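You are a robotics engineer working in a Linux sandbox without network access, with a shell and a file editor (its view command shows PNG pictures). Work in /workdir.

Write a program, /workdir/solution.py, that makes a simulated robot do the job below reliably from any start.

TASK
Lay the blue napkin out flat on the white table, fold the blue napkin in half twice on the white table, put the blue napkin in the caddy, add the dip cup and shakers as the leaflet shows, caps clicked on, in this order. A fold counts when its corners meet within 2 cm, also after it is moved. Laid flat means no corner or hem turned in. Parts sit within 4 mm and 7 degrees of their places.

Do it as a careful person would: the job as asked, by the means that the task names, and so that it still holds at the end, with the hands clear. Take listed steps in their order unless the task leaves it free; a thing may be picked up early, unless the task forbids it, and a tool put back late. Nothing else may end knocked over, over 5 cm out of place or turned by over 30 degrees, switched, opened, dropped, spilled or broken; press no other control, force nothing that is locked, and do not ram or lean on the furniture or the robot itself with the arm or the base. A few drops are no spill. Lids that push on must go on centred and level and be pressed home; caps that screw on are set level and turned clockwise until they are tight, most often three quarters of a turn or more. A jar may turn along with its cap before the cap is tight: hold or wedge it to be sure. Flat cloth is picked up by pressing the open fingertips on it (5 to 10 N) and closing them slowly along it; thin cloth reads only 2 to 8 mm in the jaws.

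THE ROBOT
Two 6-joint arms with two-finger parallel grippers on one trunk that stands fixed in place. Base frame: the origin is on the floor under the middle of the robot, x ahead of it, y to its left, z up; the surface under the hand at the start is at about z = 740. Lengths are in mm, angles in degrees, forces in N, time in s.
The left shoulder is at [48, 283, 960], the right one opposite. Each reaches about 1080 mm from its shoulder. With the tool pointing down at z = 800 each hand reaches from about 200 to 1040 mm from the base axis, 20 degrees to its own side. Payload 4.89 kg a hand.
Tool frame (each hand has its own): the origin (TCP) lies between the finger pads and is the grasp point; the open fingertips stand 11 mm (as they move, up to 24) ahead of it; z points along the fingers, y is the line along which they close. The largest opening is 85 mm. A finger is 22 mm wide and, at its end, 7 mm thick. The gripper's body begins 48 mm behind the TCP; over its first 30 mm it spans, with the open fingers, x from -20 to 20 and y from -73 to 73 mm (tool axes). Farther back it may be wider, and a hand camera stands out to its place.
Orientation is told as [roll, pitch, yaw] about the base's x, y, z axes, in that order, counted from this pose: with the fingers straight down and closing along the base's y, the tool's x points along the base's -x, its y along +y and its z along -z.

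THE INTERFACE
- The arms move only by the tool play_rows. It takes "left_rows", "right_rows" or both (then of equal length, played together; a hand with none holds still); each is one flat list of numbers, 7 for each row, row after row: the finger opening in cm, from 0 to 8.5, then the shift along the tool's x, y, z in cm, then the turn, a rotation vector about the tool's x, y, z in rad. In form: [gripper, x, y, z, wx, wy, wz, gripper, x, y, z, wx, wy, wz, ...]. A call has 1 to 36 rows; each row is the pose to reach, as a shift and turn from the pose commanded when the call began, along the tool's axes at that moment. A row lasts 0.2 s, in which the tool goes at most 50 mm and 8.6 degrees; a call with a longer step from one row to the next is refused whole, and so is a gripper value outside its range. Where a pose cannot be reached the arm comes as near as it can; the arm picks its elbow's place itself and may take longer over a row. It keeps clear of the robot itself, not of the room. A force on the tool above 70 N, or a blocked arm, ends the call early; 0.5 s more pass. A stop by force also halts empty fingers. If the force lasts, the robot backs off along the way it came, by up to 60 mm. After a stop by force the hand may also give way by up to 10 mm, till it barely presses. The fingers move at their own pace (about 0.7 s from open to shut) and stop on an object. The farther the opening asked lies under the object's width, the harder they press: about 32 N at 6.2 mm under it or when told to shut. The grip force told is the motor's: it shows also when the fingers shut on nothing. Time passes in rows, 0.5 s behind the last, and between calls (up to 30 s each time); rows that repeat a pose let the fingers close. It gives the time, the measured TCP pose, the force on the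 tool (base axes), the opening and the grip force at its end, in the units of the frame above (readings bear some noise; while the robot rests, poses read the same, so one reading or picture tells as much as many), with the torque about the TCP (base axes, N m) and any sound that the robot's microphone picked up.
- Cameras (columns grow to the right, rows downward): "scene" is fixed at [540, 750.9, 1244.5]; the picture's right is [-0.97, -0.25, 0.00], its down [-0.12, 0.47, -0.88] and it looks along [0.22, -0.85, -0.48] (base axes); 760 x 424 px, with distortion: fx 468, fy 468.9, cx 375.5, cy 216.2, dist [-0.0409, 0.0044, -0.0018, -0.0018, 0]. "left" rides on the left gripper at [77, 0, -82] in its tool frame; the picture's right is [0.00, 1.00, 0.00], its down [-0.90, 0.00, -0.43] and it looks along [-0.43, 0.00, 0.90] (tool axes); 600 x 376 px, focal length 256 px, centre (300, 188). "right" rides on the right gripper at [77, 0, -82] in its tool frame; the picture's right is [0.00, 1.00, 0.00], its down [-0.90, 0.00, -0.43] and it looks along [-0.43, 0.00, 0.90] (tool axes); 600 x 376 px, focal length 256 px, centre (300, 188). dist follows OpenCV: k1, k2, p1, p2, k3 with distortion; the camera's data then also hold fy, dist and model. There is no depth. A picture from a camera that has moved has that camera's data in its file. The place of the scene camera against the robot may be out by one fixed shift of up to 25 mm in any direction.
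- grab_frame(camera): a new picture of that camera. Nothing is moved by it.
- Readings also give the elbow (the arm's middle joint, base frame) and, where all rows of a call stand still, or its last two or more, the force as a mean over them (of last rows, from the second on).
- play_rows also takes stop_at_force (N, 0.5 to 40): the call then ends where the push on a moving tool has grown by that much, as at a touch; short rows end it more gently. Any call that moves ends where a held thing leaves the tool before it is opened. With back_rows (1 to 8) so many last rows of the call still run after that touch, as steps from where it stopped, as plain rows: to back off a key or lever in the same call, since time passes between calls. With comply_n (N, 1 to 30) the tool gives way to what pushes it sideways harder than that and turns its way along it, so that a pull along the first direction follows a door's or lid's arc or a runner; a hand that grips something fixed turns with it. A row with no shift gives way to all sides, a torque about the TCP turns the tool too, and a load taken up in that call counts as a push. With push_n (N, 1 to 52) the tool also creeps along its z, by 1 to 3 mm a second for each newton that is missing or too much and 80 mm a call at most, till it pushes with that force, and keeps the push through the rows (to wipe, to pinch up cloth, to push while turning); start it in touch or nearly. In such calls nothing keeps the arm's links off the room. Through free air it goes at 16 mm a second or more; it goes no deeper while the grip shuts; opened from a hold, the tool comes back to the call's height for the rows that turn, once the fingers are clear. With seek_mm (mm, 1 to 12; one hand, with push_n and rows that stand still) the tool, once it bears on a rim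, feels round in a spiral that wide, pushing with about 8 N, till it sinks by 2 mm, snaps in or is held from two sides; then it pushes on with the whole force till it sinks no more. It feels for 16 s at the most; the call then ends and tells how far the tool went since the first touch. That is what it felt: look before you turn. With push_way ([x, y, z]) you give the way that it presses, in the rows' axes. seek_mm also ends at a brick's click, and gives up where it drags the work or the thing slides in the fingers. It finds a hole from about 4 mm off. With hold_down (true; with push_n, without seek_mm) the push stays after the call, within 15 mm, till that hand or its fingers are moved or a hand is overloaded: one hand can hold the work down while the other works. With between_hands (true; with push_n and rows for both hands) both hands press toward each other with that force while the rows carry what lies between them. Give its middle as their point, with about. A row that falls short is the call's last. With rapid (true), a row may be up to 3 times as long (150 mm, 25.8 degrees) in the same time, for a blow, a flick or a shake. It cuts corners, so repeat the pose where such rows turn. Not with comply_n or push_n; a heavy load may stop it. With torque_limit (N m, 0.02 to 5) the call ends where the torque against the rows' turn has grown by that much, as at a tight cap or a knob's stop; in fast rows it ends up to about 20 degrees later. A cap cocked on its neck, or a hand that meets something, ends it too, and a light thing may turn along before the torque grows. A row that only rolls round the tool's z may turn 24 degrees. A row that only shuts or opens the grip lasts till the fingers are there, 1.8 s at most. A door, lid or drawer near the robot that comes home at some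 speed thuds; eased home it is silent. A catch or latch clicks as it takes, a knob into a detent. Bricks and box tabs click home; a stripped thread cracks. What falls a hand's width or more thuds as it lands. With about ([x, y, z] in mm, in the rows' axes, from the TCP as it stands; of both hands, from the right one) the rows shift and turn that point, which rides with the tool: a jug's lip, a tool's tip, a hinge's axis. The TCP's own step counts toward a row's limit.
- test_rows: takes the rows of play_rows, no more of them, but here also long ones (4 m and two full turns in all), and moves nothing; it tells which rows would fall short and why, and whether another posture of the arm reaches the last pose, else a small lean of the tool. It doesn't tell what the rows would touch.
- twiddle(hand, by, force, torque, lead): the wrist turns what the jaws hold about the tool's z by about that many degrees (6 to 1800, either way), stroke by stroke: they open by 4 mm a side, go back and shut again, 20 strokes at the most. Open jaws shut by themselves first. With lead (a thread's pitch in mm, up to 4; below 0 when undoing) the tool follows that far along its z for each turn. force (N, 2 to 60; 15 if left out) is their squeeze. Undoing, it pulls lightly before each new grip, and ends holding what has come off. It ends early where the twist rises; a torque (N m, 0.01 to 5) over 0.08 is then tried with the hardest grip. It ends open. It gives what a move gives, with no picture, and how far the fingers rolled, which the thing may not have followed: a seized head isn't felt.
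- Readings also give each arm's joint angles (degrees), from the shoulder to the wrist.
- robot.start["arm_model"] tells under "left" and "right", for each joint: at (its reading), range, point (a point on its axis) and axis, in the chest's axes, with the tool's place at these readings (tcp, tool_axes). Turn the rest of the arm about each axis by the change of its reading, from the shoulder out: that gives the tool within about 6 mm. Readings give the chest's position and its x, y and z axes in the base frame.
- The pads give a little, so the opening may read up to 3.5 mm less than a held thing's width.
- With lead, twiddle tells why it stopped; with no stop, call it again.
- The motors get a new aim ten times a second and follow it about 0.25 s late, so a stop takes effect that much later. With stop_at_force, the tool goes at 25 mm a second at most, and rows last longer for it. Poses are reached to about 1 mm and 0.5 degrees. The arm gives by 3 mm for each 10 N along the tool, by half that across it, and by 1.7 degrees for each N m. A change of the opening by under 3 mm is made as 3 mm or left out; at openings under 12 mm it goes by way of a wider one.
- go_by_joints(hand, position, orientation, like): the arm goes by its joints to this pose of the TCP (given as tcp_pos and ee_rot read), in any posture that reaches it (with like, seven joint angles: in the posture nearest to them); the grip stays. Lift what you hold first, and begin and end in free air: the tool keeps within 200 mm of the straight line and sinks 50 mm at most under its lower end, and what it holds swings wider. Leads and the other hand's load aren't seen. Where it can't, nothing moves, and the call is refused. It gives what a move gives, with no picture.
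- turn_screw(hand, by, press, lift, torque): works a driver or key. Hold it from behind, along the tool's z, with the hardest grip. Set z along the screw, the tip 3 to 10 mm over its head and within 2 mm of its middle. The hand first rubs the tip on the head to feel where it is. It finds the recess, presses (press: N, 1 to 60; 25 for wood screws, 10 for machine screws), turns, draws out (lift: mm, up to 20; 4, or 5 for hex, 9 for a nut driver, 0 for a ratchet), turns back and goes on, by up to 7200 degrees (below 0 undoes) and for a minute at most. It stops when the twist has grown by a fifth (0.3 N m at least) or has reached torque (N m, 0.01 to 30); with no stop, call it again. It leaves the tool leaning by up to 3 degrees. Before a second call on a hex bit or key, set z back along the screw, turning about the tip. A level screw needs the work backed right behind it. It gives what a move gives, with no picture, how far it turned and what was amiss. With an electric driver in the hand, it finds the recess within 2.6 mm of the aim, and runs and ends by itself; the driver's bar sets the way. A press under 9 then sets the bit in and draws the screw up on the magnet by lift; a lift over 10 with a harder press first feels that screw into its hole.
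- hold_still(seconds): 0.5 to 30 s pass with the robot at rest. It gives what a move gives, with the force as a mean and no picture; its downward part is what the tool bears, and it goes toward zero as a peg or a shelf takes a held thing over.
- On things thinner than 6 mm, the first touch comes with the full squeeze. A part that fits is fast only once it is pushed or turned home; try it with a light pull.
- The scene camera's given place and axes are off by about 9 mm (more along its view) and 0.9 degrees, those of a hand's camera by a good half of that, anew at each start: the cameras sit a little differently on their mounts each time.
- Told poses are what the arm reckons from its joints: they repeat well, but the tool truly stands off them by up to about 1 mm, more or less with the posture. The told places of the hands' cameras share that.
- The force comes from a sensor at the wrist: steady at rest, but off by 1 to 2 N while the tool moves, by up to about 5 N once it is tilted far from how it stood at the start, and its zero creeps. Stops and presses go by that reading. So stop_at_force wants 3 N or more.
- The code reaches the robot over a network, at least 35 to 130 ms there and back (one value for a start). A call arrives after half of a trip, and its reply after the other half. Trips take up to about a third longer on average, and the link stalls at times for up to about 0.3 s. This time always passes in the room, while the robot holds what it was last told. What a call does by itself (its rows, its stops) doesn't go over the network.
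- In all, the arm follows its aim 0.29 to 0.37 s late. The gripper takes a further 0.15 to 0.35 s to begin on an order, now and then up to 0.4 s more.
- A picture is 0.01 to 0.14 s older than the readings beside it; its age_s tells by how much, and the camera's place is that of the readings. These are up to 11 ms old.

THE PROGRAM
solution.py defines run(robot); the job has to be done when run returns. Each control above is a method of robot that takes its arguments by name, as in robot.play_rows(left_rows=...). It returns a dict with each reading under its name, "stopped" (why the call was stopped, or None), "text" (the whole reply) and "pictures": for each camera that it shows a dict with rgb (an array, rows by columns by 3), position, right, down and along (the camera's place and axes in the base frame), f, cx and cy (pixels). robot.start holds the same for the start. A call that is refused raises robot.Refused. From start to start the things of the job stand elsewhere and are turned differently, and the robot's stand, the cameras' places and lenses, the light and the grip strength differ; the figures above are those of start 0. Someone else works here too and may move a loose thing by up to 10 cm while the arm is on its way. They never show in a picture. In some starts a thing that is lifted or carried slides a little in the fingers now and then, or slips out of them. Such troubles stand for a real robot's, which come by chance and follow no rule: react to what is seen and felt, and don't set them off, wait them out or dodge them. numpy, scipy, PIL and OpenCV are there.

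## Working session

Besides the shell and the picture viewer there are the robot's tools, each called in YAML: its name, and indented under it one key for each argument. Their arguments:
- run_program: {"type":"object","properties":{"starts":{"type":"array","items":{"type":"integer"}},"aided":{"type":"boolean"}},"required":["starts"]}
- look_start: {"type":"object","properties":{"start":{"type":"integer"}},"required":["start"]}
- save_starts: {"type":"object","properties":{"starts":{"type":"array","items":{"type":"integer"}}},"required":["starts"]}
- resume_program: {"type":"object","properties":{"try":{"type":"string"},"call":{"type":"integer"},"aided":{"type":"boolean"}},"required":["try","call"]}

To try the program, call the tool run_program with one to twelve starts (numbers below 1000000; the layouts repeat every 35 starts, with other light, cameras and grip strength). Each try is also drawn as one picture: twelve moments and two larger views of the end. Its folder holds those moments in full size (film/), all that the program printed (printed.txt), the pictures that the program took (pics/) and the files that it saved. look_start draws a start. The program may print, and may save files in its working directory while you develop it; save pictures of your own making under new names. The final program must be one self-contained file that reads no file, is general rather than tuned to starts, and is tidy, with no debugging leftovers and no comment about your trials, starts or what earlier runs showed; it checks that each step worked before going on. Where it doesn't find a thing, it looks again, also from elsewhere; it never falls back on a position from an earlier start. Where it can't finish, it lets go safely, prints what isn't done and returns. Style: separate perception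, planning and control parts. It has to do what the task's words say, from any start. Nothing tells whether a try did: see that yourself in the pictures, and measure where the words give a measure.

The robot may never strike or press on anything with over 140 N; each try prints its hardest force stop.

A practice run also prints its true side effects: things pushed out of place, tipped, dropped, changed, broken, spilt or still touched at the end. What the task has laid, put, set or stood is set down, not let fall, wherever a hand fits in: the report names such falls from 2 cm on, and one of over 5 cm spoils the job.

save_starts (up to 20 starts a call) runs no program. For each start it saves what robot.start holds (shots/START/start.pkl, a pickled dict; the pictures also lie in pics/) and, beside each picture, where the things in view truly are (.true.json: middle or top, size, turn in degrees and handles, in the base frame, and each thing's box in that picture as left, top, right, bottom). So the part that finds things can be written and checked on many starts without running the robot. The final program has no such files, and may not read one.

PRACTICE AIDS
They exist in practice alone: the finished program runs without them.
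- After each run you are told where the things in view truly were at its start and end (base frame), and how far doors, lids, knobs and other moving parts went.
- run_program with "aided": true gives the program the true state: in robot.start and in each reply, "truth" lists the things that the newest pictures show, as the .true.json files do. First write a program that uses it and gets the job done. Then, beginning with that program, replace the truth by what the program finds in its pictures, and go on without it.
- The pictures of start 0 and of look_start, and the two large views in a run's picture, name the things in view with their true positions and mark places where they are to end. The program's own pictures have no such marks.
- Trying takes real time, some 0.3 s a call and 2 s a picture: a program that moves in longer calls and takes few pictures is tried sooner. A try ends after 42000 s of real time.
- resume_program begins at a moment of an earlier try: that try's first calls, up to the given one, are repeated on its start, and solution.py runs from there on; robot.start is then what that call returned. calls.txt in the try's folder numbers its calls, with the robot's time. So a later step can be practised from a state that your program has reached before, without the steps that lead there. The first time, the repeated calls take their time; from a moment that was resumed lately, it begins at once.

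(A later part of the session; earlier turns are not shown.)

```bash
cd /workdir; cat src/c_planning.py
```

```text
# --------------------------------------------------------------------------------------
# Planning
# --------------------------------------------------------------------------------------

ARM_BASE = {hand: vec(60, 420 * SIDE[hand], 960) for hand in HANDS}
REST = {hand: Pose(vec(420, 430 * SIDE[hand]), 1020) for hand in HANDS}
CAMERA = vec(77, 0, -82)
FINGERTIP = 22.0
TRAVEL_Z = 890.0

GRIP_HEIGHT = {CUP: 45.0, SALT: 48.0, PEPPER: 48.0, CAP: 24.5}
AROUND_PART = 58.0
ON_PART = 34.0
SEATING_YAW = 90.0

PINCH_Z = TABLE_Z + 29
PINCH_WIDTH = 41.0
HEM_DEPTH = 13.0
HEM_INSET = 30.0
TOP_LAYER_DEPTH = 28.0
NAPKIN_MARGIN = 10.0
OVERHANG = 26.0
EDGE_SLANT = 48.0
SHUT_TIP = 24.0
PAD_MIDDLE = 13.0
V = dict(over3=20, endT=0, over1=16, over2=16, inset1=30, pull=65, apex=1.0, grip=2, h=7, end=0, delta1=3, delta2=6, rel=36, stroke=20, gap=3, tipz=2,
         w2=70, wf=41, depth=12, lean=0, force=9, over=26, inset=18, skew=10, tray=3)


@dataclass
class Table:
    front: float
    left_end: float
    work_y: float

    @property
    def back(self):
        """The far side of the strip in which the napkin is worked."""
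        return self.front + NAPKIN_MARGIN + NAPKIN_SIDE

    def spot(self, depth, aside=0.0):
        return vec(self.front + depth, self.work_y + aside)

    def is_in_the_way(self, part):
        return part.xy[1] < self.work_y + 290

    def is_by_leaflet(self, xy):
        return (xy[..., 0] > self.back) & (xy[..., 1] < self.work_y + 135)


def wrist_joints(hand, pose):
    """Where the arm's three wrist joints are, from the forearm's end to the hand."""
    pointing = pose.axes()[:, 2]
    last = pose.position() - 242 * pointing
    x, y, _ = last - ARM_BASE[hand]
    swing = np.arctan2(y, x) + SIDE[hand] * np.arcsin(127 / max(np.hypot(x, y), 127))
    aside = at_height(left_of(heading(np.degrees(swing))), 0.0)
    middle = last - 100 * unit(np.cross(pointing, aside))
    return np.array([middle + 127 * SIDE[hand] * aside, middle, last])


def within_reach(hand, pose):
    """Whether the upper arm and forearm together span the way to the wrist."""
    return norm(wrist_joints(hand, pose)[0] - ARM_BASE[hand]) < 806


def arms_clear(poses):
    left, right = (wrist_joints(hand, poses[hand]) for hand in HANDS)
    return norm(left[:, None] - right).min() > 140


def made_reachable(hand, pose):
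    """The pose, leant away from the shoulder and then drawn in, no more than is needed."""
    outward = unit(pose.xy - ARM_BASE[hand][:2])
    for step in range(80):
        candidate = pose.but(tilt=pose.tilt - left_of(outward) * 2 * min(step, 18),
                             xy=pose.xy - outward * 10 * max(step - 18, 0))
        if within_reach(hand, candidate):
            break
    return candidate


def splay(hand, span):
    """The tilt that keeps the wrists apart while the hands work close together."""
    return vec(-5 * SIDE[hand] if span < 200 else 0, 0)


def nearer_hand(xy):
    return "left" if xy[1] > 0 else "right"


def viewing_pose(xy, distance, slant, yaw=0.0):
    """A pose whose camera sees this spot of the table clear of the fingers."""
    ahead = heading(yaw)
    pose = Pose(xy, TABLE_Z, yaw, tilt=left_of(ahead) * (15.5 - slant))
    down, forward = heading(slant)
    position = pose.position() - distance * at_height(ahead * forward, -down) - pose.axes() @ CAMERA
    return pose.but(xy=position[:2], z=position[2])


def closing_along(direction, preferred=0.0):
    """The yaw nearest to the preferred one at which the fingers close along this direction."""
    return (bearing(direction) - preferred) % 180 - 90 + preferred


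def hand_frame(offsets, yaw):
    """Distances across the fingers and along their closing line."""
    return abs(offsets @ np.stack([heading(yaw), left_of(heading(yaw))], 1))


def finger_room(scene, part, xy, yaw):
    """The gap round the open hand, were it to grip the part at this spot."""
    grip_z = part.foot + GRIP_HEIGHT[part.kind]
    boxes = ((grip_z - FINGERTIP, (11, AROUND_PART / 2 + 10)), (grip_z + 8, (20, 68)))
    gaps = [norm(np.maximum(hand_frame(other.xy - xy, yaw) - half, 0)) - PART_RADIUS
            for other in scene.parts if other is not part
            for bottom, half in boxes if other.top > bottom - 5]
    tips = xy + np.array([a * 11 * heading(yaw) + b * left_of(heading(yaw))
                          for a in (-1, 0, 1) for b in (-37, -25, 25, 37)])
    if part.foot < TRAY_FLOOR:
        gaps.append(scene.caddy.distance(tips).min())
    if scene.napkin:
        gaps.append(scene.napkin.distance(tips).min())
    return min(gaps + [30.0])


def plan_grip_yaw(scene, part):
    """The yaw with most room for the fingers, or None if the part is hemmed in."""
    yaw = max(range(-90, 91, 5), key=lambda a: finger_room(scene, part, part.xy, a) - abs(a) / 30)
    return yaw if finger_room(scene, part, part.xy, yaw) > 2 else None


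def can_pick(hand, xy):
    return within_reach(hand, Pose(xy, TRAVEL_Z))


def plan_free_spot(scene, part, yaw, spots, liked):
    """The spot with most room round it; among roomy ones, the nearest to the liked one."""
    def room(xy):
        gaps = [norm(other.xy - xy) for other in scene.parts if other is not part]
        gaps.append(scene.napkin.distance(xy[None])[0] + 25 if scene.napkin else np.inf)
        return min(gaps + [95, 55 + 4 * finger_room(scene, part, xy, yaw)])

    return max(spots, key=lambda xy: room(xy) - 0.02 * norm(xy - liked))


def plan_parking(scene, part, yaw):
    table = scene.table
    spots = Area((table.front + 45, table.work_y + 325), (table.front + 400, table.left_end - 38), 12)
    reached = [xy for xy in spots.cells.reshape(-1, 2) if can_pick("left", xy)]
    return plan_free_spot(scene, part, yaw, reached, part.xy)


def plan_relay(scene, part, yaw):
    """A spot that both hands reach."""
    table = scene.table
    spots = Area(table.spot(110, -130), table.spot(230, 130), 20).cells.reshape(-1, 2)
    reached = [xy for xy in spots if all(can_pick(hand, xy) for hand in HANDS)]
    return plan_free_spot(scene, part, yaw, reached, table.spot(170, -80))


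def clear_height(scene, part, points, yaw):
    """The lowest height at which the carried part's foot and the hand pass these points."""
    height = np.where(scene.caddy.distance(points) < 45, CADDY_TOP, TABLE_Z)
    if scene.napkin:
        near = scene.napkin.distance(points) < 35
        height = np.maximum(height, np.where(near, TABLE_Z + 58, TABLE_Z))
    for other in scene.parts:
        if other is not part:
            local = hand_frame(points - other.xy, yaw)
            for half, below in (((42, 56), 0), ((48, 88), GRIP_HEIGHT[part.kind] + 8)):
                near = (local < half).all(-1)
                height = np.maximum(height, np.where(near, other.top - below, TABLE_Z))
    return height + 13


def plan_carry(scene, part, hand, goal, yaw):
    """A low way to the goal, round things rather than over them: points and foot heights."""
    def way(via):
        corners = (part.xy, via, goal)
        points = np.vstack([np.linspace(a, b, int(norm(b - a) / 20) + 2)[:-1]
                            for a, b in zip(corners, corners[1:])] + [goal])
        return points, maximum_filter1d(clear_height(scene, part, points, yaw), 3)

    table = scene.table
    low, high = np.minimum(part.xy, goal) - 120, np.maximum(part.xy, goal) + 120
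    low[0], high[0] = table.front + 35, table.back - 50
    high[1] = min(high[1], table.left_end - 35)
    vias = [xy for xy in Area(low, high, 35).cells.reshape(-1, 2) if can_pick(hand, xy)]
    return min(map(way, [(part.xy + goal) / 2] + vias), key=lambda w: (w[1] - TABLE_Z + 10).sum())


def can_pinch(scene, hand, pose):
    """Whether the fingers land on the table there, with the hand clear of everything else."""
    table = scene.table
    ahead, aside = abs(heading(pose.yaw))
    tips, body = 11 * ahead + (pose.opening / 2 + 7) * aside, 20 * ahead + 73 * aside
    x, y = pose.xy
    before_leaflet = (x + tips < table.back + 12 and x + body < table.back + 42
                      or y > table.work_y + 200)
    return (x > table.front + 5 and before_leaflet
            and within_reach(hand, pose.raised(30))
            and scene.caddy.distance(pose.xy) > pose.opening / 2 + 22
            and all(norm(part.xy - pose.xy) > 65 for part in scene.parts))


def tip_pinch(napkin, tip):
    inward = napkin.inward(tip)
    return Pose(tip + 12 * inward, PINCH_Z + 4, closing_along(inward), 36)


def plan_tip_pinch(scene, hand, merit, avoid=()):
    """The pinch at the outline's point of highest merit that the hand can get at, or None."""
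    napkin = scene.napkin
    for tip in napkin.outline[np.argsort(-merit)][::3]:
        if all(norm(tip - spot) > 50 for spot in avoid):
            pose = tip_pinch(napkin, tip)
            if can_pinch(scene, hand, pose):
                return pose
    return None


def side_corner_merit(napkin, held):
    """For a napkin dragged out from one point: how far each outline point stands out sideways."""
    reach = norm(napkin.outline - held)
    trailing = napkin.outline[reach.argmax()]
    sideways = abs((napkin.outline - trailing) @ left_of(unit(held - trailing)))
    return sideways + 3 * napkin.sharpness() - 5 * np.maximum(220 - reach, 0)


def plan_hem_pinches(scene):
    """Two-handed pinches across the napkin's hems; long ones facing the robot come first.

    Where the napkin is mostly doubled, both fingers go on the cloth to take the top layer alone.
    """
    napkin, plans = scene.napkin, []
    depth = HEM_DEPTH if napkin.cover > 0.57 else TOP_LAYER_DEPTH
    facing_bonus = np.clip(250 * (1 - napkin.cover), 10, 50)
    for start, end in napkin.hems():
        along = unit(end - start)
        inward = left_of(along)
        spots = [napkin.edge_point(xy, -inward) + depth * inward
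                 for xy in (start + HEM_INSET * along, end - HEM_INSET * along)]
        for left, right in (spots, spots[::-1]):
            askew = bearing(left - right) - 90
            poses = {hand: Pose(xy, PINCH_Z, closing_along(inward, askew / 2 - 20 * SIDE[hand]), 38)
                     for hand, xy in zip(HANDS, (left, right))}
            if (abs(askew) < 105 and arms_clear(poses)
                    and all(can_pinch(scene, hand, pose) for hand, pose in poses.items())):
                plans.append((norm(end - start) + facing_bonus * inward[0], poses))
    plans.sort(key=lambda plan: -plan[0])
    return [poses for _, poses in plans]


def plan_pull(scene):
    """Ways that pull an open napkin up to the table's front, if it's far off."""
    napkin = scene.napkin
    near_right, _, _, near_left = napkin.corners()
    wipes = {}
    for hand, share in zip(HANDS, (0.85, 0.15)):
        hem = napkin.edge_point(near_right + share * (near_left - near_right), -napkin.ahead)
        start = Pose(hem + 35 * napkin.ahead, PINCH_Z, 0.0, PINCH_WIDTH)
        spare = max(hem[0] - scene.table.front - NAPKIN_MARGIN, 0)
        wipes[hand] = steps(start, start.but(xy=start.xy - (spare, 0)), 10)
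    return wipes if max(norm(way[0].xy - way[-1].xy) for way in wipes.values()) > 8 else None


def plan_stroke(scene, hand, mark):
    """A way on which the fingers spread and one of them sweeps out over the hem."""
    start = Pose(mark.place - np.clip(2 * mark.short + 18, 40, 76) * mark.outward, PINCH_Z,
                 closing_along(mark.outward, -20 * SIDE[hand]), 0)
    for held_back in range(0, 17, 4):
        end = start.but(xy=mark.place - (38 + held_back) * mark.outward, opening=80)
        if can_pinch(scene, hand, end):
            return steps(start, end, 10)
    return None


def plan_smoothing(scene, marks, strokes):
    """Strokes for the worst curls, one for each hand if both fit. Counts them in `strokes`."""
    wipes = {}
    for index in sorted(range(len(marks)), key=lambda i: -marks[i].short / (1 + strokes[i])):
        mark = marks[index]
        if mark.short < 6 or strokes[index] >= 2:
            continue
        if mark.place[0] > scene.table.back + 8 and not wipes and plan_pull(scene):
            return plan_pull(scene)
        hand = nearer_hand(mark.place - scene.napkin.middle)
        stroke = hand not in wipes and plan_stroke(scene, hand, mark)
        if stroke and wipes:
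            beside = wipes[OTHER[hand]][-1]
            if (norm(beside.xy - stroke[-1].xy) < 215
                    or not arms_clear({hand: stroke[-1], OTHER[hand]: beside})):
                continue
        if stroke:
            wipes[hand] = stroke
            strokes[index] += 1
    return wipes


def crease_hand(table):
    """The hand that reaches over the other for the second fold with more room between them."""
    return OTHER[nearer_hand(table.spot(0))]


def by_near_fingertip(pose):
    """The hand's pose at which its nearer fingertip, not its TCP, is at this place."""
    _, closing, pointing = pose.axes().T
    length = SHUT_TIP - 57 * (1 - np.sqrt(1 - (pose.opening / 114 - 0.108) ** 2))
    x, y, z = pose.position() - length * pointing + pose.opening / 2 * closing * np.sign(closing[0])
    return pose.but(xy=vec(x, y), z=z)


def plan_slide(napkin, presses, stages):
    """Ways for pressed hands that move the napkin as one piece through (middle, angle) stages.

    Each press is a spot and a yaw in the napkin's own frame.
    """
    frames = [Pose(napkin.middle, PINCH_Z - 4, bearing(napkin.ahead))]
    for middle, angle in stages:
        count = max(norm(middle - frames[-1].xy) / 10, abs(angle - frames[-1].yaw) / 4, 6)
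        frames += steps(frames[-1], frames[-1].but(xy=middle, yaw=angle), int(count))[1:]
    return {hand: [frame.but(xy=frame.xy + x * heading(frame.yaw) + y * heading(frame.yaw + 90),
                             yaw=frame.yaw + yaw, opening=80) for frame in frames]
            for hand, (x, y, yaw) in presses.items()}


def folding_y(table):
    return np.clip(0, table.work_y - 45, table.work_y + 45)


def plan_first_overhang(napkin, table):
    """Pull the open napkin's near hem over the table's edge."""
    length = napkin.size[0]
    presses = {hand: (50 - length / 2, 110 * SIDE[hand], 0) for hand in HANDS}
    return plan_slide(napkin, presses, [(vec(table.front + length / 2 - V["over1"], folding_y(table)), 0)])


def plan_second_overhang(napkin, table):
    """Turn the once folded napkin lengthways, with one end over the table's edge."""
    presses = {hand: (0, 105 * SIDE[hand], -90 * SIDE[hand]) for hand in HANDS}
    middle = vec(table.front + napkin.size[1] / 2 - V["over2"], folding_y(table))
    return plan_slide(napkin, presses, [(middle, -90 * SIDE[crease_hand(table)])])


def plan_scoops(napkin, table):
    """For each hand, the place of the fingertip that comes up under a near corner."""
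    near_right, _, _, near_left = napkin.square_corners()
    lean = 6 if napkin.size[1] < 250 else 0
    return {hand: Pose(vec(table.front - V["gap"], corner[1] - V["inset1"] * SIDE[hand]), TABLE_Z + V["tipz"],
                       -90 * SIDE[hand], 0, (-lean * SIDE[hand], -EDGE_SLANT))
            for hand, corner in zip(HANDS, (near_left, near_right))}


def plan_fold(napkin, scoops, delta):
    """The fingertips' ways that draw the napkin back, lift its near half upright and lay it over.

    Also returns where the far corners will then lie.
    """
    near_right, far_right, far_left, near_left = napkin.square_corners()
    aside = (far_left + far_right - near_left - near_right)[1] / 2
    ways, corners = {}, {}
    for (hand, tip), far in zip(scoops.items(), (far_left, far_right)):
        gripped = NAPKIN_SIDE - (far[0] - tip.xy[0]) + V["grip"]
        start, corners[hand] = tip.xy - (V["pull"], 0), far - (V["pull"], 0)
        goal = vec(corners[hand][0] - gripped + delta, tip.xy[1] + aside)
        apex = V["apex"] * (goal - start)[0] / 2
        arc = ((0, 6, -30), (0.08, 42, -35), (0.25, apex / 2, -30), (0.5, apex, -10),
               (0.8, 0.4 * apex + V["h"], V["end"]), (1, V["h"], V["end"]))
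        ways[hand] = [tip.but(xy=start + share * (goal - start), z=TABLE_Z + up, tilt=(tip.tilt[0], slant))
                      for share, up, slant in arc]
    return ways, corners


def plan_crease_overhang(napkin, table):
    """Pull the twice folded napkin's last crease over the table's edge."""
    middle = vec(table.front + napkin.size[0] / 2 - V["over3"], folding_y(table))
    return plan_slide(napkin, {nearer_hand(middle): (-20, 0, 0)}, [(middle, 0)])


def plan_stowing(caddy, scoops):
    """The fingertips' ways that lift the napkin and draw it over the caddy's near wall into the tray.

    The left hand leans as far as it must to reach the tray.
    """
    left, right = (scoops[hand].xy for hand in HANDS)
    middle, span = (left + right) / 2, norm(left - right)
    stations = [(middle + (ahead, 0), z, 0, slant) for ahead, z, slant in
                ((15, 800, -EDGE_SLANT), (50, 880, -15), (40, 930, 0))]
    stations += [(caddy.to_base((x, 2)), z, caddy.angle, share * V["endT"]) for x, z, share in
                 ((-232, 930, 0), (-240, 840, 0), (-160, 797, 0), (-69, 779, 0.3), (-8, 766, 0.8), (24, 756, 1))]
    ways = {hand: [] for hand in HANDS}
    for (xy, z, angle, slant), (hand, side) in itertools.product(stations, SIDE.items()):
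        upright = Pose(xy + side * span / 2 * heading(90 + angle), z, angle - 90 * side, 0)
        for lean in range(6, 60, 2):
            tip = upright.but(tilt=(-lean * side, slant - (lean - 6) / 3))
            if within_reach(hand, by_near_fingertip(tip)):
                break
        ways[hand].append(tip)
    return ways


def plan_top_pinch(scene, hand, avoid):
    """A pinch with both fingers on the cloth, which takes its top layer alone; None if none fits."""
    napkin, caddy = scene.napkin, scene.caddy
    spots = Area(napkin.middle - 200, napkin.middle + 200, 10).cells.reshape(-1, 2)
    spots = spots[napkin.distance(spots) == 0]
    depths = norm(spots[:, None] - napkin.outline).min(1)
    for xy in spots[np.argsort(abs(depths - 40) + 0.1 * spots[:, 0])]:
        if any(norm(xy - spot) < 30 for spot in avoid):
            continue
        pose = Pose(xy, PINCH_Z + 12, 0.0, 30)
        in_tray = abs(caddy.to_local(xy) - TRAY_MIDDLE).max() < TRAY_HALF - 40
        if in_tray and within_reach(hand, pose.raised(150)) or can_pinch(scene, hand, pose):
            return pose
    return None
```

```bash
cd /workdir; sed -n 1,330p src/d_control.py
```

```text
# --------------------------------------------------------------------------------------
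# Control
# --------------------------------------------------------------------------------------

def wavering(track):
    """Rows that stand quite still would each wait for the fingers, so they waver a little."""
    return [pose.but(xy=pose.xy + 0.02 * (row % 2)) for row, pose in enumerate(track)]


class Arms:
    """Moves the hands through poses given in the base frame."""

    def __init__(self, robot):
        self.robot = robot
        self.readings = dict(robot.start)
        self.opening = {hand: OPEN for hand in HANDS}
        self.snaps_heard = 0

    def pose(self, hand):
        position = vec(*self.readings[hand + "_tcp_pos"])
        rotation = Rotation.from_euler("xyz", self.readings[hand + "_ee_rot"], degrees=True)
        up = rotation.apply([0, 0, 1])
        tilt = unit(left_of(up[:2])) * np.degrees(np.arctan2(norm(up[:2]), up[2]))
        ahead = turn([*-tilt, 0]) @ rotation.apply([1, 0, 0])
        lowest = -180 - 30 * SIDE[hand]
        yaw = lowest + (bearing(ahead) - lowest) % 360
        return Pose(position[:2], position[2], yaw, self.opening[hand], tilt)

    def width(self, hand):
        return self.readings[hand + "_grip_width"]

    def upward_force(self, hand):
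        return self.readings[hand + "_wrist_force"][2]

    @staticmethod
    def rows(start, poses):
        axes, numbers = start.axes(), []
        for pose in poses:
            numbers += [np.clip(pose.opening, 0, OPEN) / 10,
                        *(pose.position() - start.position()) @ axes / 10,
                        *Rotation.from_matrix(axes.T @ pose.axes()).as_rotvec()]
        return [float(number) for number in numbers]

    def can_reach(self, poses):
        rows = {hand + "_rows": self.rows(self.pose(hand), [pose]) for hand, pose in poses.items()}
        try:
            return "every row is in reach" in self.robot.test_rows(**rows)["text"]
        except self.robot.Refused:
            return False

    def play(self, tracks, **options):
        """Play one pose per row and hand. Returns the last reply."""
        starts = {hand: self.pose(hand) for hand in tracks}
        for first in range(0, len(next(iter(tracks.values()))), 36):
            chunks = {hand: track[first:first + 36] for hand, track in tracks.items()}
            rows = {hand + "_rows": self.rows(starts[hand], chunks[hand]) for hand in tracks}
            try:
                reply = self.robot.play_rows(**rows, **options)
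            except self.robot.Refused as refusal:
                raise Setback(f"a move was refused ({refusal})")
            self.readings.update(reply)
            self.snaps_heard += "snap" in reply["text"]
            starts = {hand: chunk[-1] for hand, chunk in chunks.items()}
            self.opening.update({hand: pose.opening for hand, pose in starts.items()})
            if reply["stopped"]:
                break
        return reply

    def move(self, ways, step=45.0, **options):
        """Go through waypoints, the hands in step. Returns whether a touch ended the move."""
        tracks = {hand: [] for hand in ways}
        before = np.array([self.pose(hand).numbers() for hand in ways])
        for poses in zip(*ways.values()):
            after = np.array([made_reachable(h, p).numbers() for h, p in zip(ways, poses)])
            change = after - before
            turning = abs(change[:, 3]) + norm(change[:, 5:])
            count = int(max((norm(change[:, :3]) / step).max(), (turning / 8).max())) + 1
            for numbers in np.linspace(before, after, count + 1)[1:]:
                for track, row in zip(tracks.values(), numbers):
                    track.append(Pose.from_numbers(row))
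            before = after
        stopped = self.play(tracks, **options)["stopped"]
        if stopped and "as much as was asked" in stopped:
            return True
        if stopped:
            raise Setback(stopped)
        if any(norm(self.pose(h).position() - t[-1].position()) > 25 for h, t in tracks.items()):
            raise Setback("a hand fell short of its way")
        return False

    def go(self, hand, *way, **options):
        return self.move({hand: way}, **options)

    def go_exactly(self, hand, pose):
        for _ in range(3):
            if norm(self.pose(hand).position() - pose.position()) > 0.5:
                self.go(hand, pose)

    def travel(self, goals):
        """Go to the goals above everything that stands on the table."""
        ways = {}
        for hand, goal in goals.items():
            here = self.pose(hand)
            ways[hand] = [pose.but(z=max(pose.z, TRAVEL_Z)) for pose in (here, goal)] + [goal]
        self.move(ways)

    def lift(self, hands, by):
        """Raise empty hands. Cloth that clings to them may stop the move once or twice."""
        goals = {hand: [self.pose(hand).raised(by)] for hand in hands}
        for _ in range(2):
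            with suppress(Setback):
                return self.move(goals)
        return self.move(goals)

    def rest(self, *hands):
        goals = {h: REST[h] for h in hands or HANDS
                 if norm(self.pose(h).position() - REST[h].position()) > 20}
        if goals:
            self.travel(goals)

    def set_opening(self, hands, opening):
        self.play({hand: [self.pose(hand).but(opening=opening)] * 3 for hand in hands})

    def push(self, hand, force, **options):
        """Press along the fingers on the spot."""
        self.play({hand: [self.pose(hand)] * 6}, push_n=force, **options)


class Scene:
    """What is known of the table and the things on it, and the looks that keep it current."""

    def __init__(self, arms):
        self.arms = arms
        self.mounts = {hand: np.zeros(6) for hand in HANDS}
        self.caddy = self.table = self.napkin = None
        self.parts = []
        self.seated = []

    def look(self, hand, pose=None):
        if pose:
            self.arms.travel({hand: pose})
        picture = self.arms.robot.grab_frame(camera=hand)["pictures"][hand]
        return View(hand, picture, self.mounts[hand])

    def search_caddy(self):
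        self.arms.rest("left")
        for y in (-340, -220, -460, -80):
            view = self.look("right", viewing_pose(vec(690, y), 420, 5))
            caddy = find_caddy(view)
            fit = caddy and fit_caddy([view], caddy, self.mounts, ["right"])
            if fit:
                return fit[0], view
        raise GiveUp("the caddy was not found")

    def calibrate(self):
        """Find the caddy and the table's front, and each camera's true place on its hand."""
        for _ in range(3):
            caddy, first = self.search_caddy()
            middle = caddy.middle
            near = [first] + [self.look("right", viewing_pose(middle, *how))
                              for how in ((330, 8, 70), (290, 35, 0), (330, 8, -70), (360, 0, -125))]
            self.arms.rest("right")
            far = [self.look("left", Pose(middle + (dx, dy), z, yaw)) for dx, dy, z, yaw in
                   ((-220, 170, 980, -35), (-90, 220, 1000, -115), (-90, 190, 900, -70))]
            fit = fit_caddy(near + far, caddy, self.mounts, HANDS)
            if fit:
                self.caddy, self.mounts = fit
                near_side = self.caddy.middle[0] - CADDY_HALF[0]
                front = find_table_edge(near, (near_side - 200, middle[1] - 250),
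                                        (near_side - 22, middle[1] + 250), 0)
                if front:
                    self.table = Table(front, None, self.caddy.middle[1] + CADDY_HALF[1] + 250)
                    return
        raise GiveUp("the caddy and the table's edge could not be measured")

    def see_caddy(self):
        """Measure the caddy's place anew from close by. Returns the view."""
        for _ in range(3):
            view = self.look("right", viewing_pose(self.caddy.to_base((50, 0)), 270, 12))
            fit = fit_caddy([view], self.caddy, self.mounts)
            if fit and norm(fit[0].middle - self.caddy.middle) < 25:
                self.caddy = fit[0]
                return view
            self.caddy = self.search_caddy()[0]
        raise Setback("the caddy could not be measured")

    def napkin_area(self, y):
        return Area((self.table.front - 50, y - 420), (self.table.front + 540, y + 420))

    def see_napkin(self, z=TABLE_Z + 2):
        """Look at the napkin where it was last known, then along the whole table."""
        table = self.table
        places = [self.napkin.middle[1]] if self.napkin else []
        places += [table.work_y, table.work_y + 300, self.caddy.middle[1]]
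        while places:
            y = places.pop(0)
            hand = nearer_hand(vec(0, y))
            self.arms.rest(OTHER[hand])
            views = [self.look(hand, viewing_pose(vec(table.front + depth, y), 340, slant))
                     for depth, slant in ((100, 5), (290, 0))]
            self.napkin = find_napkin(views, self.napkin_area(y), z)
            if self.napkin and abs(self.napkin.middle[1] - y) > 130 and len(places) < 6:
                places = [self.napkin.middle[1]] + [y] * (len(places) + 1)
            elif self.napkin:
                self.arms.rest(hand)
                return self.napkin
        raise GiveUp("the napkin was not found on the table")

    def see_folded(self, middle, z):
        """Look straight down on each corner of the twice folded napkin."""
        hand = nearer_hand(middle - (0, 60))
        self.arms.rest(OTHER[hand])
        views = [self.look(hand, viewing_pose(middle + 100 * heading(angle), 290, 0))
                 for angle in (135, 225, 315, 45)]
        self.napkin = find_napkin(views, self.napkin_area(middle[1]), z)
        return self.napkin or self.see_napkin()

    def see_far_corner(self, hand, expected, z):
        """The lying corner that this hand is about to cover; where expected if it isn't seen."""
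        ways = vec(1, 0), vec(0, SIDE[hand])
        middle = expected - 30 * sum(ways)
        cloth = find_napkin([self.look(hand)], Area(middle - 85, middle + 85), z)
        return cloth.square_corner(expected, ways) if cloth else expected

    def scan(self, hand, ys, nudge):
        self.arms.rest(OTHER[hand])
        depths = (130, 240, 350)
        return [self.look(hand, Pose(vec(self.table.front + depth, y) + nudge, 915))
                for k, y in enumerate(ys) for depth in (depths[::-1] if k % 2 else depths)]

    def see_parts(self, everywhere=True):
        """Find the parts that aren't seated yet. Returns whether all of them were found."""
        table = self.table
        wanted = list(KINDS)
        for part in self.seated:
            wanted.remove(part.kind)
        sweeps = [("left", (150, 430), (0, 0)), ("left", (290, -10), (-45, 0))]
        if everywhere:
            sweeps += [("right", (-170, -480), (-45, 0)), ("left", (520, 220), (40, 0))]
        views = []
        for hand, asides, nudge in sweeps:
            views += self.scan(hand, table.work_y + vec(*asides), vec(*nudge))
            if table.left_end is None:
                table.left_end = find_table_edge(views, table.spot(20, 400), table.spot(450, 800), 1)
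            ys = [view.position[1] for view in views]
            top = min(max(ys) + 250, table.left_end or np.inf)
            area = Area((table.front, min(ys) - 220), (table.front + 520, top))
            bare = ~table.is_by_leaflet(area.cells)
            if self.napkin:
                bare &= self.napkin.distance(area.cells) > 0
            found = find_parts(views, area, bare, wanted)
            if len(found) == len(wanted) and table.left_end:
                break
        if table.left_end is None:
            raise GiveUp("the table's left end was not found")
        self.parts = self.seated + found
        return len(found) == len(wanted)


class PartHandling:
    """Picks up, carries, sets down and seats the cup, the shakers and the caps."""

    def __init__(self, arms, scene):
        self.arms, self.scene = arms, scene

    def holding_pose(self, part, xy, foot, yaw, opening=ON_PART):
        return Pose(xy, foot + GRIP_HEIGHT[part.kind], yaw, opening)

    def pick(self, hand, part, yaw):
        arms = self.arms
        arms.rest(OTHER[hand])
        for back in (0, 25):
            above = Pose(part.xy - back * heading(yaw), max(part.top + 62, 860), yaw)
            xy = pinpoint(self.scene.look(hand, above), part, 14)
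            if xy is not None:
                break
        else:
            raise Setback(f"the {part.kind} is no longer where it was seen")
        part.xy = xy
        grip = self.holding_pose(part, xy, part.foot, yaw, AROUND_PART)
        arms.go(hand, grip.but(z=max(part.top, TABLE_Z + 70) + FINGERTIP + 10))
        if arms.go(hand, grip, stop_at_force=8):
            raise Setback(f"the fingers met something beside the {part.kind}")
        arms.go_exactly(hand, grip)
        arms.set_opening([hand], ON_PART)
        self.check_hold(hand, part)

    def check_hold(self, hand, part):
        if not 36 < self.arms.width(hand) < 42.5:
            raise Setback(f"the {part.kind} is not in the fingers")

    def carry(self, hand, part, goal, yaw, foot):
        points, heights = plan_carry(self.scene, part, hand, goal, yaw)
        heights = np.append(heights[:-3], np.maximum(heights[-3:], foot))
        way = [self.holding_pose(part, xy, z, yaw) for xy, z in zip(points, heights)]
        above = self.holding_pose(part, goal, foot, yaw)
        self.arms.go(hand, *way, above, step=30)
        self.check_hold(hand, part)
        return above

    def let_go(self, hand):
        self.arms.set_opening([hand], AROUND_PART - 4)
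        here = self.arms.pose(hand)
        self.arms.go(hand, here.but(z=max(here.z + 30, TRAVEL_Z)))

    def shift(self, hand, part, plan_spot):
        """Stand the part elsewhere on the table."""
        yaw = plan_grip_yaw(self.scene, part)
        if yaw is None:
            raise Setback(f"there is no room to grip the {part.kind}")
        goal = plan_spot(self.scene, part, yaw)
        self.pick(hand, part, yaw)
        self.set_down(hand, part, goal, yaw)

    def set_down(self, hand, part, goal, yaw):
        above = self.carry(hand, part, goal, yaw, TABLE_Z + 13)
        self.arms.go(hand, above.raised(-15), stop_at_force=4)
        self.let_go(hand)
        part.xy, part.foot = goal, TABLE_Z

    def bring_near(self, part):
        """Stand the part in the table's middle, unless the right hand can take it where it is."""
        roomy = finger_room(self.scene, part, part.xy, SEATING_YAW) > 8
        if not (roomy and can_pick("right", part.xy)):
            self.shift("left" if can_pick("left", part.xy) else "right", part, plan_relay)

    def insert(self, part, xy, rim, seat):
        """Lower the part past the rim on to its seat, feeling for the way in if it catches."""
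        arms = self.arms
        self.pick("right", part, SEATING_YAW)
```

```bash
cd /workdir; sed -n 331,620p src/d_control.py
```

```text
        above = self.carry("right", part, xy, SEATING_YAW, rim + 9)
        arms.go_exactly("right", above)

        def gap():
            return arms.pose("right").z - GRIP_HEIGHT[part.kind] - seat

        if arms.go("right", above.raised(seat - rim - 14), stop_at_force=4) and gap() > 3.5:
            arms.push("right", 10, seek_mm=5)
        part.xy = xy
        if not -4 < gap() < 0.6 * (rim - seat):
            arms.go("right", arms.pose("right").but(z=above.z))
            self.set_down("right", part, plan_relay(self.scene, part, SEATING_YAW), SEATING_YAW)
            raise Setback(f"the {part.kind} did not go in")
        self.let_go("right")
        part.foot = seat

    def see_at(self, kind, xy, foot):
        """The exact place of such a part, if it sits at this spot and height."""
        for back in (0, 30):
            above = Pose(xy - back * heading(SEATING_YAW), foot + HEIGHT[kind] + 70, SEATING_YAW)
            seen = pinpoint(self.scene.look("right", above), Part(kind, xy, foot), 8)
            if seen is not None and norm(seen - xy) < 4:
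                return seen
        return None

    def press_cap(self, xy):
        """Press the cap home with the shut fingertips."""
        above = Pose(xy, CAP_FOOT + HEIGHT[CAP] + FINGERTIP + 14, SEATING_YAW, 0)
        self.arms.go("right", *[above.raised(20)] * 4, above)
        self.arms.go("right", above.raised(-20), stop_at_force=5)
        self.arms.push("right", 52)
        self.arms.play({"right": [self.arms.pose("right").raised(up) for up in (20, 40, 60)]})

    def recover(self):
        """After a setback: set down what a hand still holds, and lift the hands clear."""
        for hand in HANDS:
            here = self.arms.pose(hand)
            if here.opening <= ON_PART < self.arms.width(hand) - 2:
                self.arms.go(hand, here.but(z=TABLE_Z + FINGERTIP), stop_at_force=4)
            if here.z < TRAVEL_Z - 5:
                self.let_go(hand)


class ClothHandling:
    """Pinches, spreads, folds and carries the napkin."""

    def __init__(self, arms, scene):
        self.arms, self.scene = arms, scene
        self.pinched_in_vain = []

    def holds(self, hand):
        return self.arms.opening[hand] == 0 and self.arms.width(hand) > 0.4

    def touch_down(self, poses, force):
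        """Go to the poses, then sink until every hand presses on the cloth."""
        arms = self.arms
        arms.travel({hand: pose.raised(60) for hand, pose in poses.items()})
        arms.move({hand: [pose.raised(10), pose] for hand, pose in poses.items()})
        for _ in range(10):
            arms.play({hand: wavering([arms.pose(hand)] * 5) for hand in poses}, push_n=force)
            if all(arms.upward_force(hand) > 0.75 * force for hand in poses):
                return
        raise Setback("the fingers did not come to rest on the cloth")

    def shut(self, hands, **options):
        """Shut the fingers slowly, and check that they hold cloth."""
        poses = {hand: self.arms.pose(hand) for hand in hands}
        shares = np.maximum(np.arange(8, -3, -1) / 9, 0)
        self.arms.play({hand: wavering([pose.but(opening=pose.opening * share) for share in shares])
                        for hand, pose in poses.items()}, **options)
        missed = [hand for hand in hands if not self.holds(hand)]
        if missed:
            self.pinched_in_vain += [poses[hand].xy for hand in missed]
            raise Setback(f"the {missed[0]} hand pinched no cloth")

    def pinch(self, poses, force=7):
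        self.touch_down(poses, force)
        self.shut(poses, push_n=force)
        self.arms.move({hand: [self.arms.pose(hand).raised(12)] for hand in poses})

    def let_go(self, hands, opening=PINCH_WIDTH):
        self.arms.set_opening(hands, opening)
        self.arms.lift(hands, 90)

    def follow(self, hand, way, yaw=0.0, **options):
        """Carry the cloth through (xy, z) points."""
        self.arms.go(hand, *[Pose(xy, z, yaw, 0) for xy, z in way], **options)

    def sweep(self, way, span, yaws, **options):
        """Carry the cloth, the hands `span` apart, through (middle, z, skew) points."""
        self.arms.move({hand: [Pose(xy + SIDE[hand] * span / 2 * heading(90 + skew), z,
                                    yaws[hand] + skew, 0, splay(hand, span)) for xy, z, skew in way]
                        for hand in HANDS}, **options)

    def span(self):
        return self.arms.pose("left").xy - self.arms.pose("right").xy

    def lift_and_square(self, clear, height, turn_with_cloth=True):
        """Lift straight to `clear`, then bring the hands side by side. Returns their yaws."""
        here = {hand: self.arms.pose(hand) for hand in HANDS}
        middle, span = (here["left"].xy + here["right"].xy) / 2, self.span()
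        askew = bearing(span) - 90
        yaws = {hand: here[hand].yaw - askew if turn_with_cloth else 0.0 for hand in HANDS}
        goal = self.scene.table.spot(60)
        ways = {hand: [here[hand].but(z=clear)] for hand in HANDS}
        for share, hand in itertools.product((0.25, 0.5, 0.75, 1), HANDS):
            xy = (middle + share * (goal - middle)
                  + SIDE[hand] * norm(span) / 2 * heading(90 + askew * (1 - share)))
            ways[hand].append(Pose(xy, clear + np.sqrt(share) * (height - clear),
                                   here[hand].yaw + share * (yaws[hand] - here[hand].yaw), 0,
                                   (1 - share) * here[hand].tilt + share * splay(hand, norm(span))))
        self.arms.move(ways, step=40)
        return yaws

    def draw_on_to_table(self, span, yaws, depth):
        """Let the cloth hang in front of the table, then draw it flat over the table's edge."""
        table = self.scene.table
        way = [(-64, 1070), (-64, 900), (-4, 810), (96, 790), (depth - 15, 775), (depth, 769)]
        self.sweep([(table.spot(x), z, 0) for x, z in way], span, yaws, step=38)
        self.let_go(HANDS, 26)

    def pull_taut(self, yaws, most):
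        """Move the hands apart until the cloth between them pulls. Returns their distance."""
        left, right = (self.arms.pose(hand) for hand in HANDS)
        if norm(self.span()) < most - 6:
            self.sweep([((left.xy + right.xy) / 2, left.z, 0)], most, yaws, stop_at_force=3)
        return norm(self.span())

    def lay_by_hem(self, pinches):
        self.pinch(pinches)
        yaws = self.lift_and_square(900, 1105)
        span = self.pull_taut(yaws, NAPKIN_SIDE - 2 * HEM_INSET)
        self.draw_on_to_table(span - 2, yaws, NAPKIN_MARGIN + NAPKIN_SIDE - 24)

    def wipe(self, ways):
        """Press lightly on the cloth with each hand, all along its way."""
        arms = self.arms
        self.touch_down({hand: way[0] for hand, way in ways.items()}, 4)
        first = next(iter(ways))
        for _ in range(4):
            gaps = [norm(pose.numbers() - arms.pose(first).but(z=pose.z).numbers()) for pose in ways[first]]
            done = np.argmin(gaps)
            if not arms.play({hand: wavering([pose.but(z=arms.pose(hand).z) for pose in way[done + 1:] + way[-1:] * 3])
                              for hand, way in ways.items()}, push_n=4)["stopped"]:
                break
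        arms.lift(ways, 60)

    def pinch_sharp_tip(self, hand):
        napkin = self.scene.napkin
        merit = 8 * napkin.sharpness() - napkin.outline @ vec(0.3, 0.2 * SIDE[hand])
        pinch = plan_tip_pinch(self.scene, hand, merit, self.pinched_in_vain[-2:])
        if pinch is None:
            return False
        self.pinch({hand: pinch})
        return True

    def heap_in_middle(self, hand):
        """Lift the held cloth off whatever it lies on and lower it in the middle of the table."""
        table, here = self.scene.table, self.arms.pose(hand)
        middle = table.spot(170, -60)
        self.follow(hand, [(here.xy, max(here.z, 950)), ((here.xy + middle) / 2, 1180),
                           (middle, 1180), (middle, 950), (middle + (0, 60), 790)])
        self.let_go([hand])
        self.scene.napkin = None

    def pinch_top_layer(self, hand):
        pinch = plan_top_pinch(self.scene, hand, self.pinched_in_vain[-2:])
        if pinch:
            self.pinch({hand: pinch}, force=V["tray"])
        return pinch is not None

    def bring_to_middle(self, unfolding=False):
        """Heap the napkin in the table's middle. Held by its top layer, a folded one falls open."""
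        first = nearer_hand(self.scene.napkin.middle - (0, self.scene.table.work_y - 100))
        grips = (self.pinch_sharp_tip, self.pinch_top_layer)
        for grip, hand in itertools.product(grips[::-1] if unfolding else grips, (first, OTHER[first])):
            if grip(hand):
                return self.heap_in_middle(hand)
        raise GiveUp("the napkin lies out of the hands' reach")

    def drag_out(self):
        """Let the napkin hang from the left hand, then drag it out. Returns where it is held."""
        scene, table = self.scene, self.scene.table
        self.follow("left", [(scene.napkin.middle, 950), (table.spot(216, 100), 1205),
                             (table.spot(156, -200), 1205), (table.spot(156), 990),
                             (table.spot(156, 160), 820), (table.spot(156, 240), 785)])
        views = [scene.look("right", viewing_pose(table.spot(depth, -70), 330, slant))
                 for depth, slant in ((110, 5), (250, 12))]
        scene.napkin = find_napkin(views, scene.napkin_area(table.work_y))
        if not (scene.napkin and self.holds("left")):
            raise Setback("the napkin was lost while it was dragged out")
        return self.arms.pose("left").xy

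    def pinch_best(self, hand, merit):
        pinch = plan_tip_pinch(self.scene, hand, merit)
        if pinch is None:
            raise Setback("no corner of the napkin can be got at")
        self.pinch({hand: pinch})

    def shake_out(self):
        """Drag the napkin out by a corner, take a side corner too, and lay it."""
        arms, scene = self.arms, self.scene
        if not self.pinch_sharp_tip("left"):
            return self.bring_to_middle()
        held = self.drag_out()
        reach = norm(scene.napkin.outline - held)
        if reach.max() < NAPKIN_SIDE - 15:
            # So short a trail isn't held by a corner, but its end, which hung lowest, is one.
            self.let_go(["left"])
            arms.rest("right")
            self.pinch_best("left", reach + 4 * scene.napkin.sharpness())
            held = self.drag_out()
        self.pinch_best("right", side_corner_merit(scene.napkin, held))
        yaws = self.lift_and_square(900, 1090, turn_with_cloth=False)
        self.draw_on_to_table(self.pull_taut(yaws, 450) - 4, yaws, NAPKIN_SIDE - 15)

    def move_fingertips(self, ways, **options):
        return self.arms.move({hand: [by_near_fingertip(tip) for tip in way]
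                               for hand, way in ways.items()}, **options)

    def play_fingertips(self, tracks):
        self.arms.play({hand: wavering([by_near_fingertip(tip) for tip in track + track[-1:] * 3])
                        for hand, track in tracks.items()})

    def scoop(self, tips):
        """Bring a finger up under the cloth that overhangs the table's edge, and shut the other on it."""
        def wide(*offsets):
            return {hand: [tip.but(xy=tip.xy - (back, 0), z=tip.z + up, opening=76) for back, up in offsets]
                    for hand, tip in tips.items()}

        self.arms.travel({hand: by_near_fingertip(way[0]) for hand, way in wide((40, 60)).items()})
        self.move_fingertips(wide((40, -10), (38, -42), (12, -42)))
        if self.move_fingertips(wide((0, -42), (0, 0)), stop_at_force=6):
            raise Setback("the fingers met something at the table's edge")
        self.play_fingertips({hand: steps(tip.but(opening=76), tip, 12)[1:] for hand, tip in tips.items()})
        if not all(self.holds(hand) for hand in tips):
            raise Setback("the fingers took no cloth at the table's edge")

    def drop_hem(self, tips, opening, stroke):
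        """Open the far fingers, so that the hem falls forward, and pass the near ones over it."""
        opened = {hand: tip.but(opening=opening) for hand, tip in tips.items()}
        self.play_fingertips({hand: steps(tip, opened[hand], 6)[1:] for hand, tip in tips.items()})
        self.move_fingertips({hand: [tip.but(xy=tip.xy + (stroke, 0), z=tip.z + 4)]
                              for hand, tip in opened.items()}, step=8)
        self.arms.lift(HANDS, 90)

    def turn_page(self, delta, z):
        """Lay the overhanging near corners on the far ones."""
        scene = self.scene
        scoops = plan_scoops(scene.napkin, scene.table)
        ways, corners = plan_fold(scene.napkin, scoops, delta)
        self.scoop(scoops)
        self.move_fingertips({hand: way[:-1] for hand, way in ways.items()}, step=18)
        shifts = {hand: scene.see_far_corner(hand, corners[hand], z) - corners[hand] for hand in HANDS}
        aside = np.mean([shift[1] for shift in shifts.values()])
        ends = {hand: way[-1].but(xy=way[-1].xy + np.clip((shifts[hand][0], aside), -20, 20))
                for hand, way in ways.items()}
        self.move_fingertips({hand: [end] for hand, end in ends.items()}, step=12)
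        self.drop_hem(ends, V["rel"], V["stroke"])

    def lay_in_tray(self):
        scoops = plan_scoops(self.scene.napkin, self.scene.table)
        ways = plan_stowing(self.scene.caddy, scoops)
        self.scoop(scoops)
        self.move_fingertips(ways, step=30)
        self.drop_hem({hand: way[-1] for hand, way in ways.items()}, 24, 0)

    def recover(self):
        """After a setback: put down the cloth that is still held, and lift the hands clear."""
        arms = self.arms
        aloft = [hand for hand in HANDS if self.holds(hand) and arms.pose(hand).z > PINCH_Z + 25]
        for hand in HANDS:
            if hand not in aloft[:1] and arms.pose(hand).opening < OPEN:
                self.let_go([hand])
                arms.rest(hand)
        if aloft:
            self.heap_in_middle(aloft[0])
        arms.rest()
```

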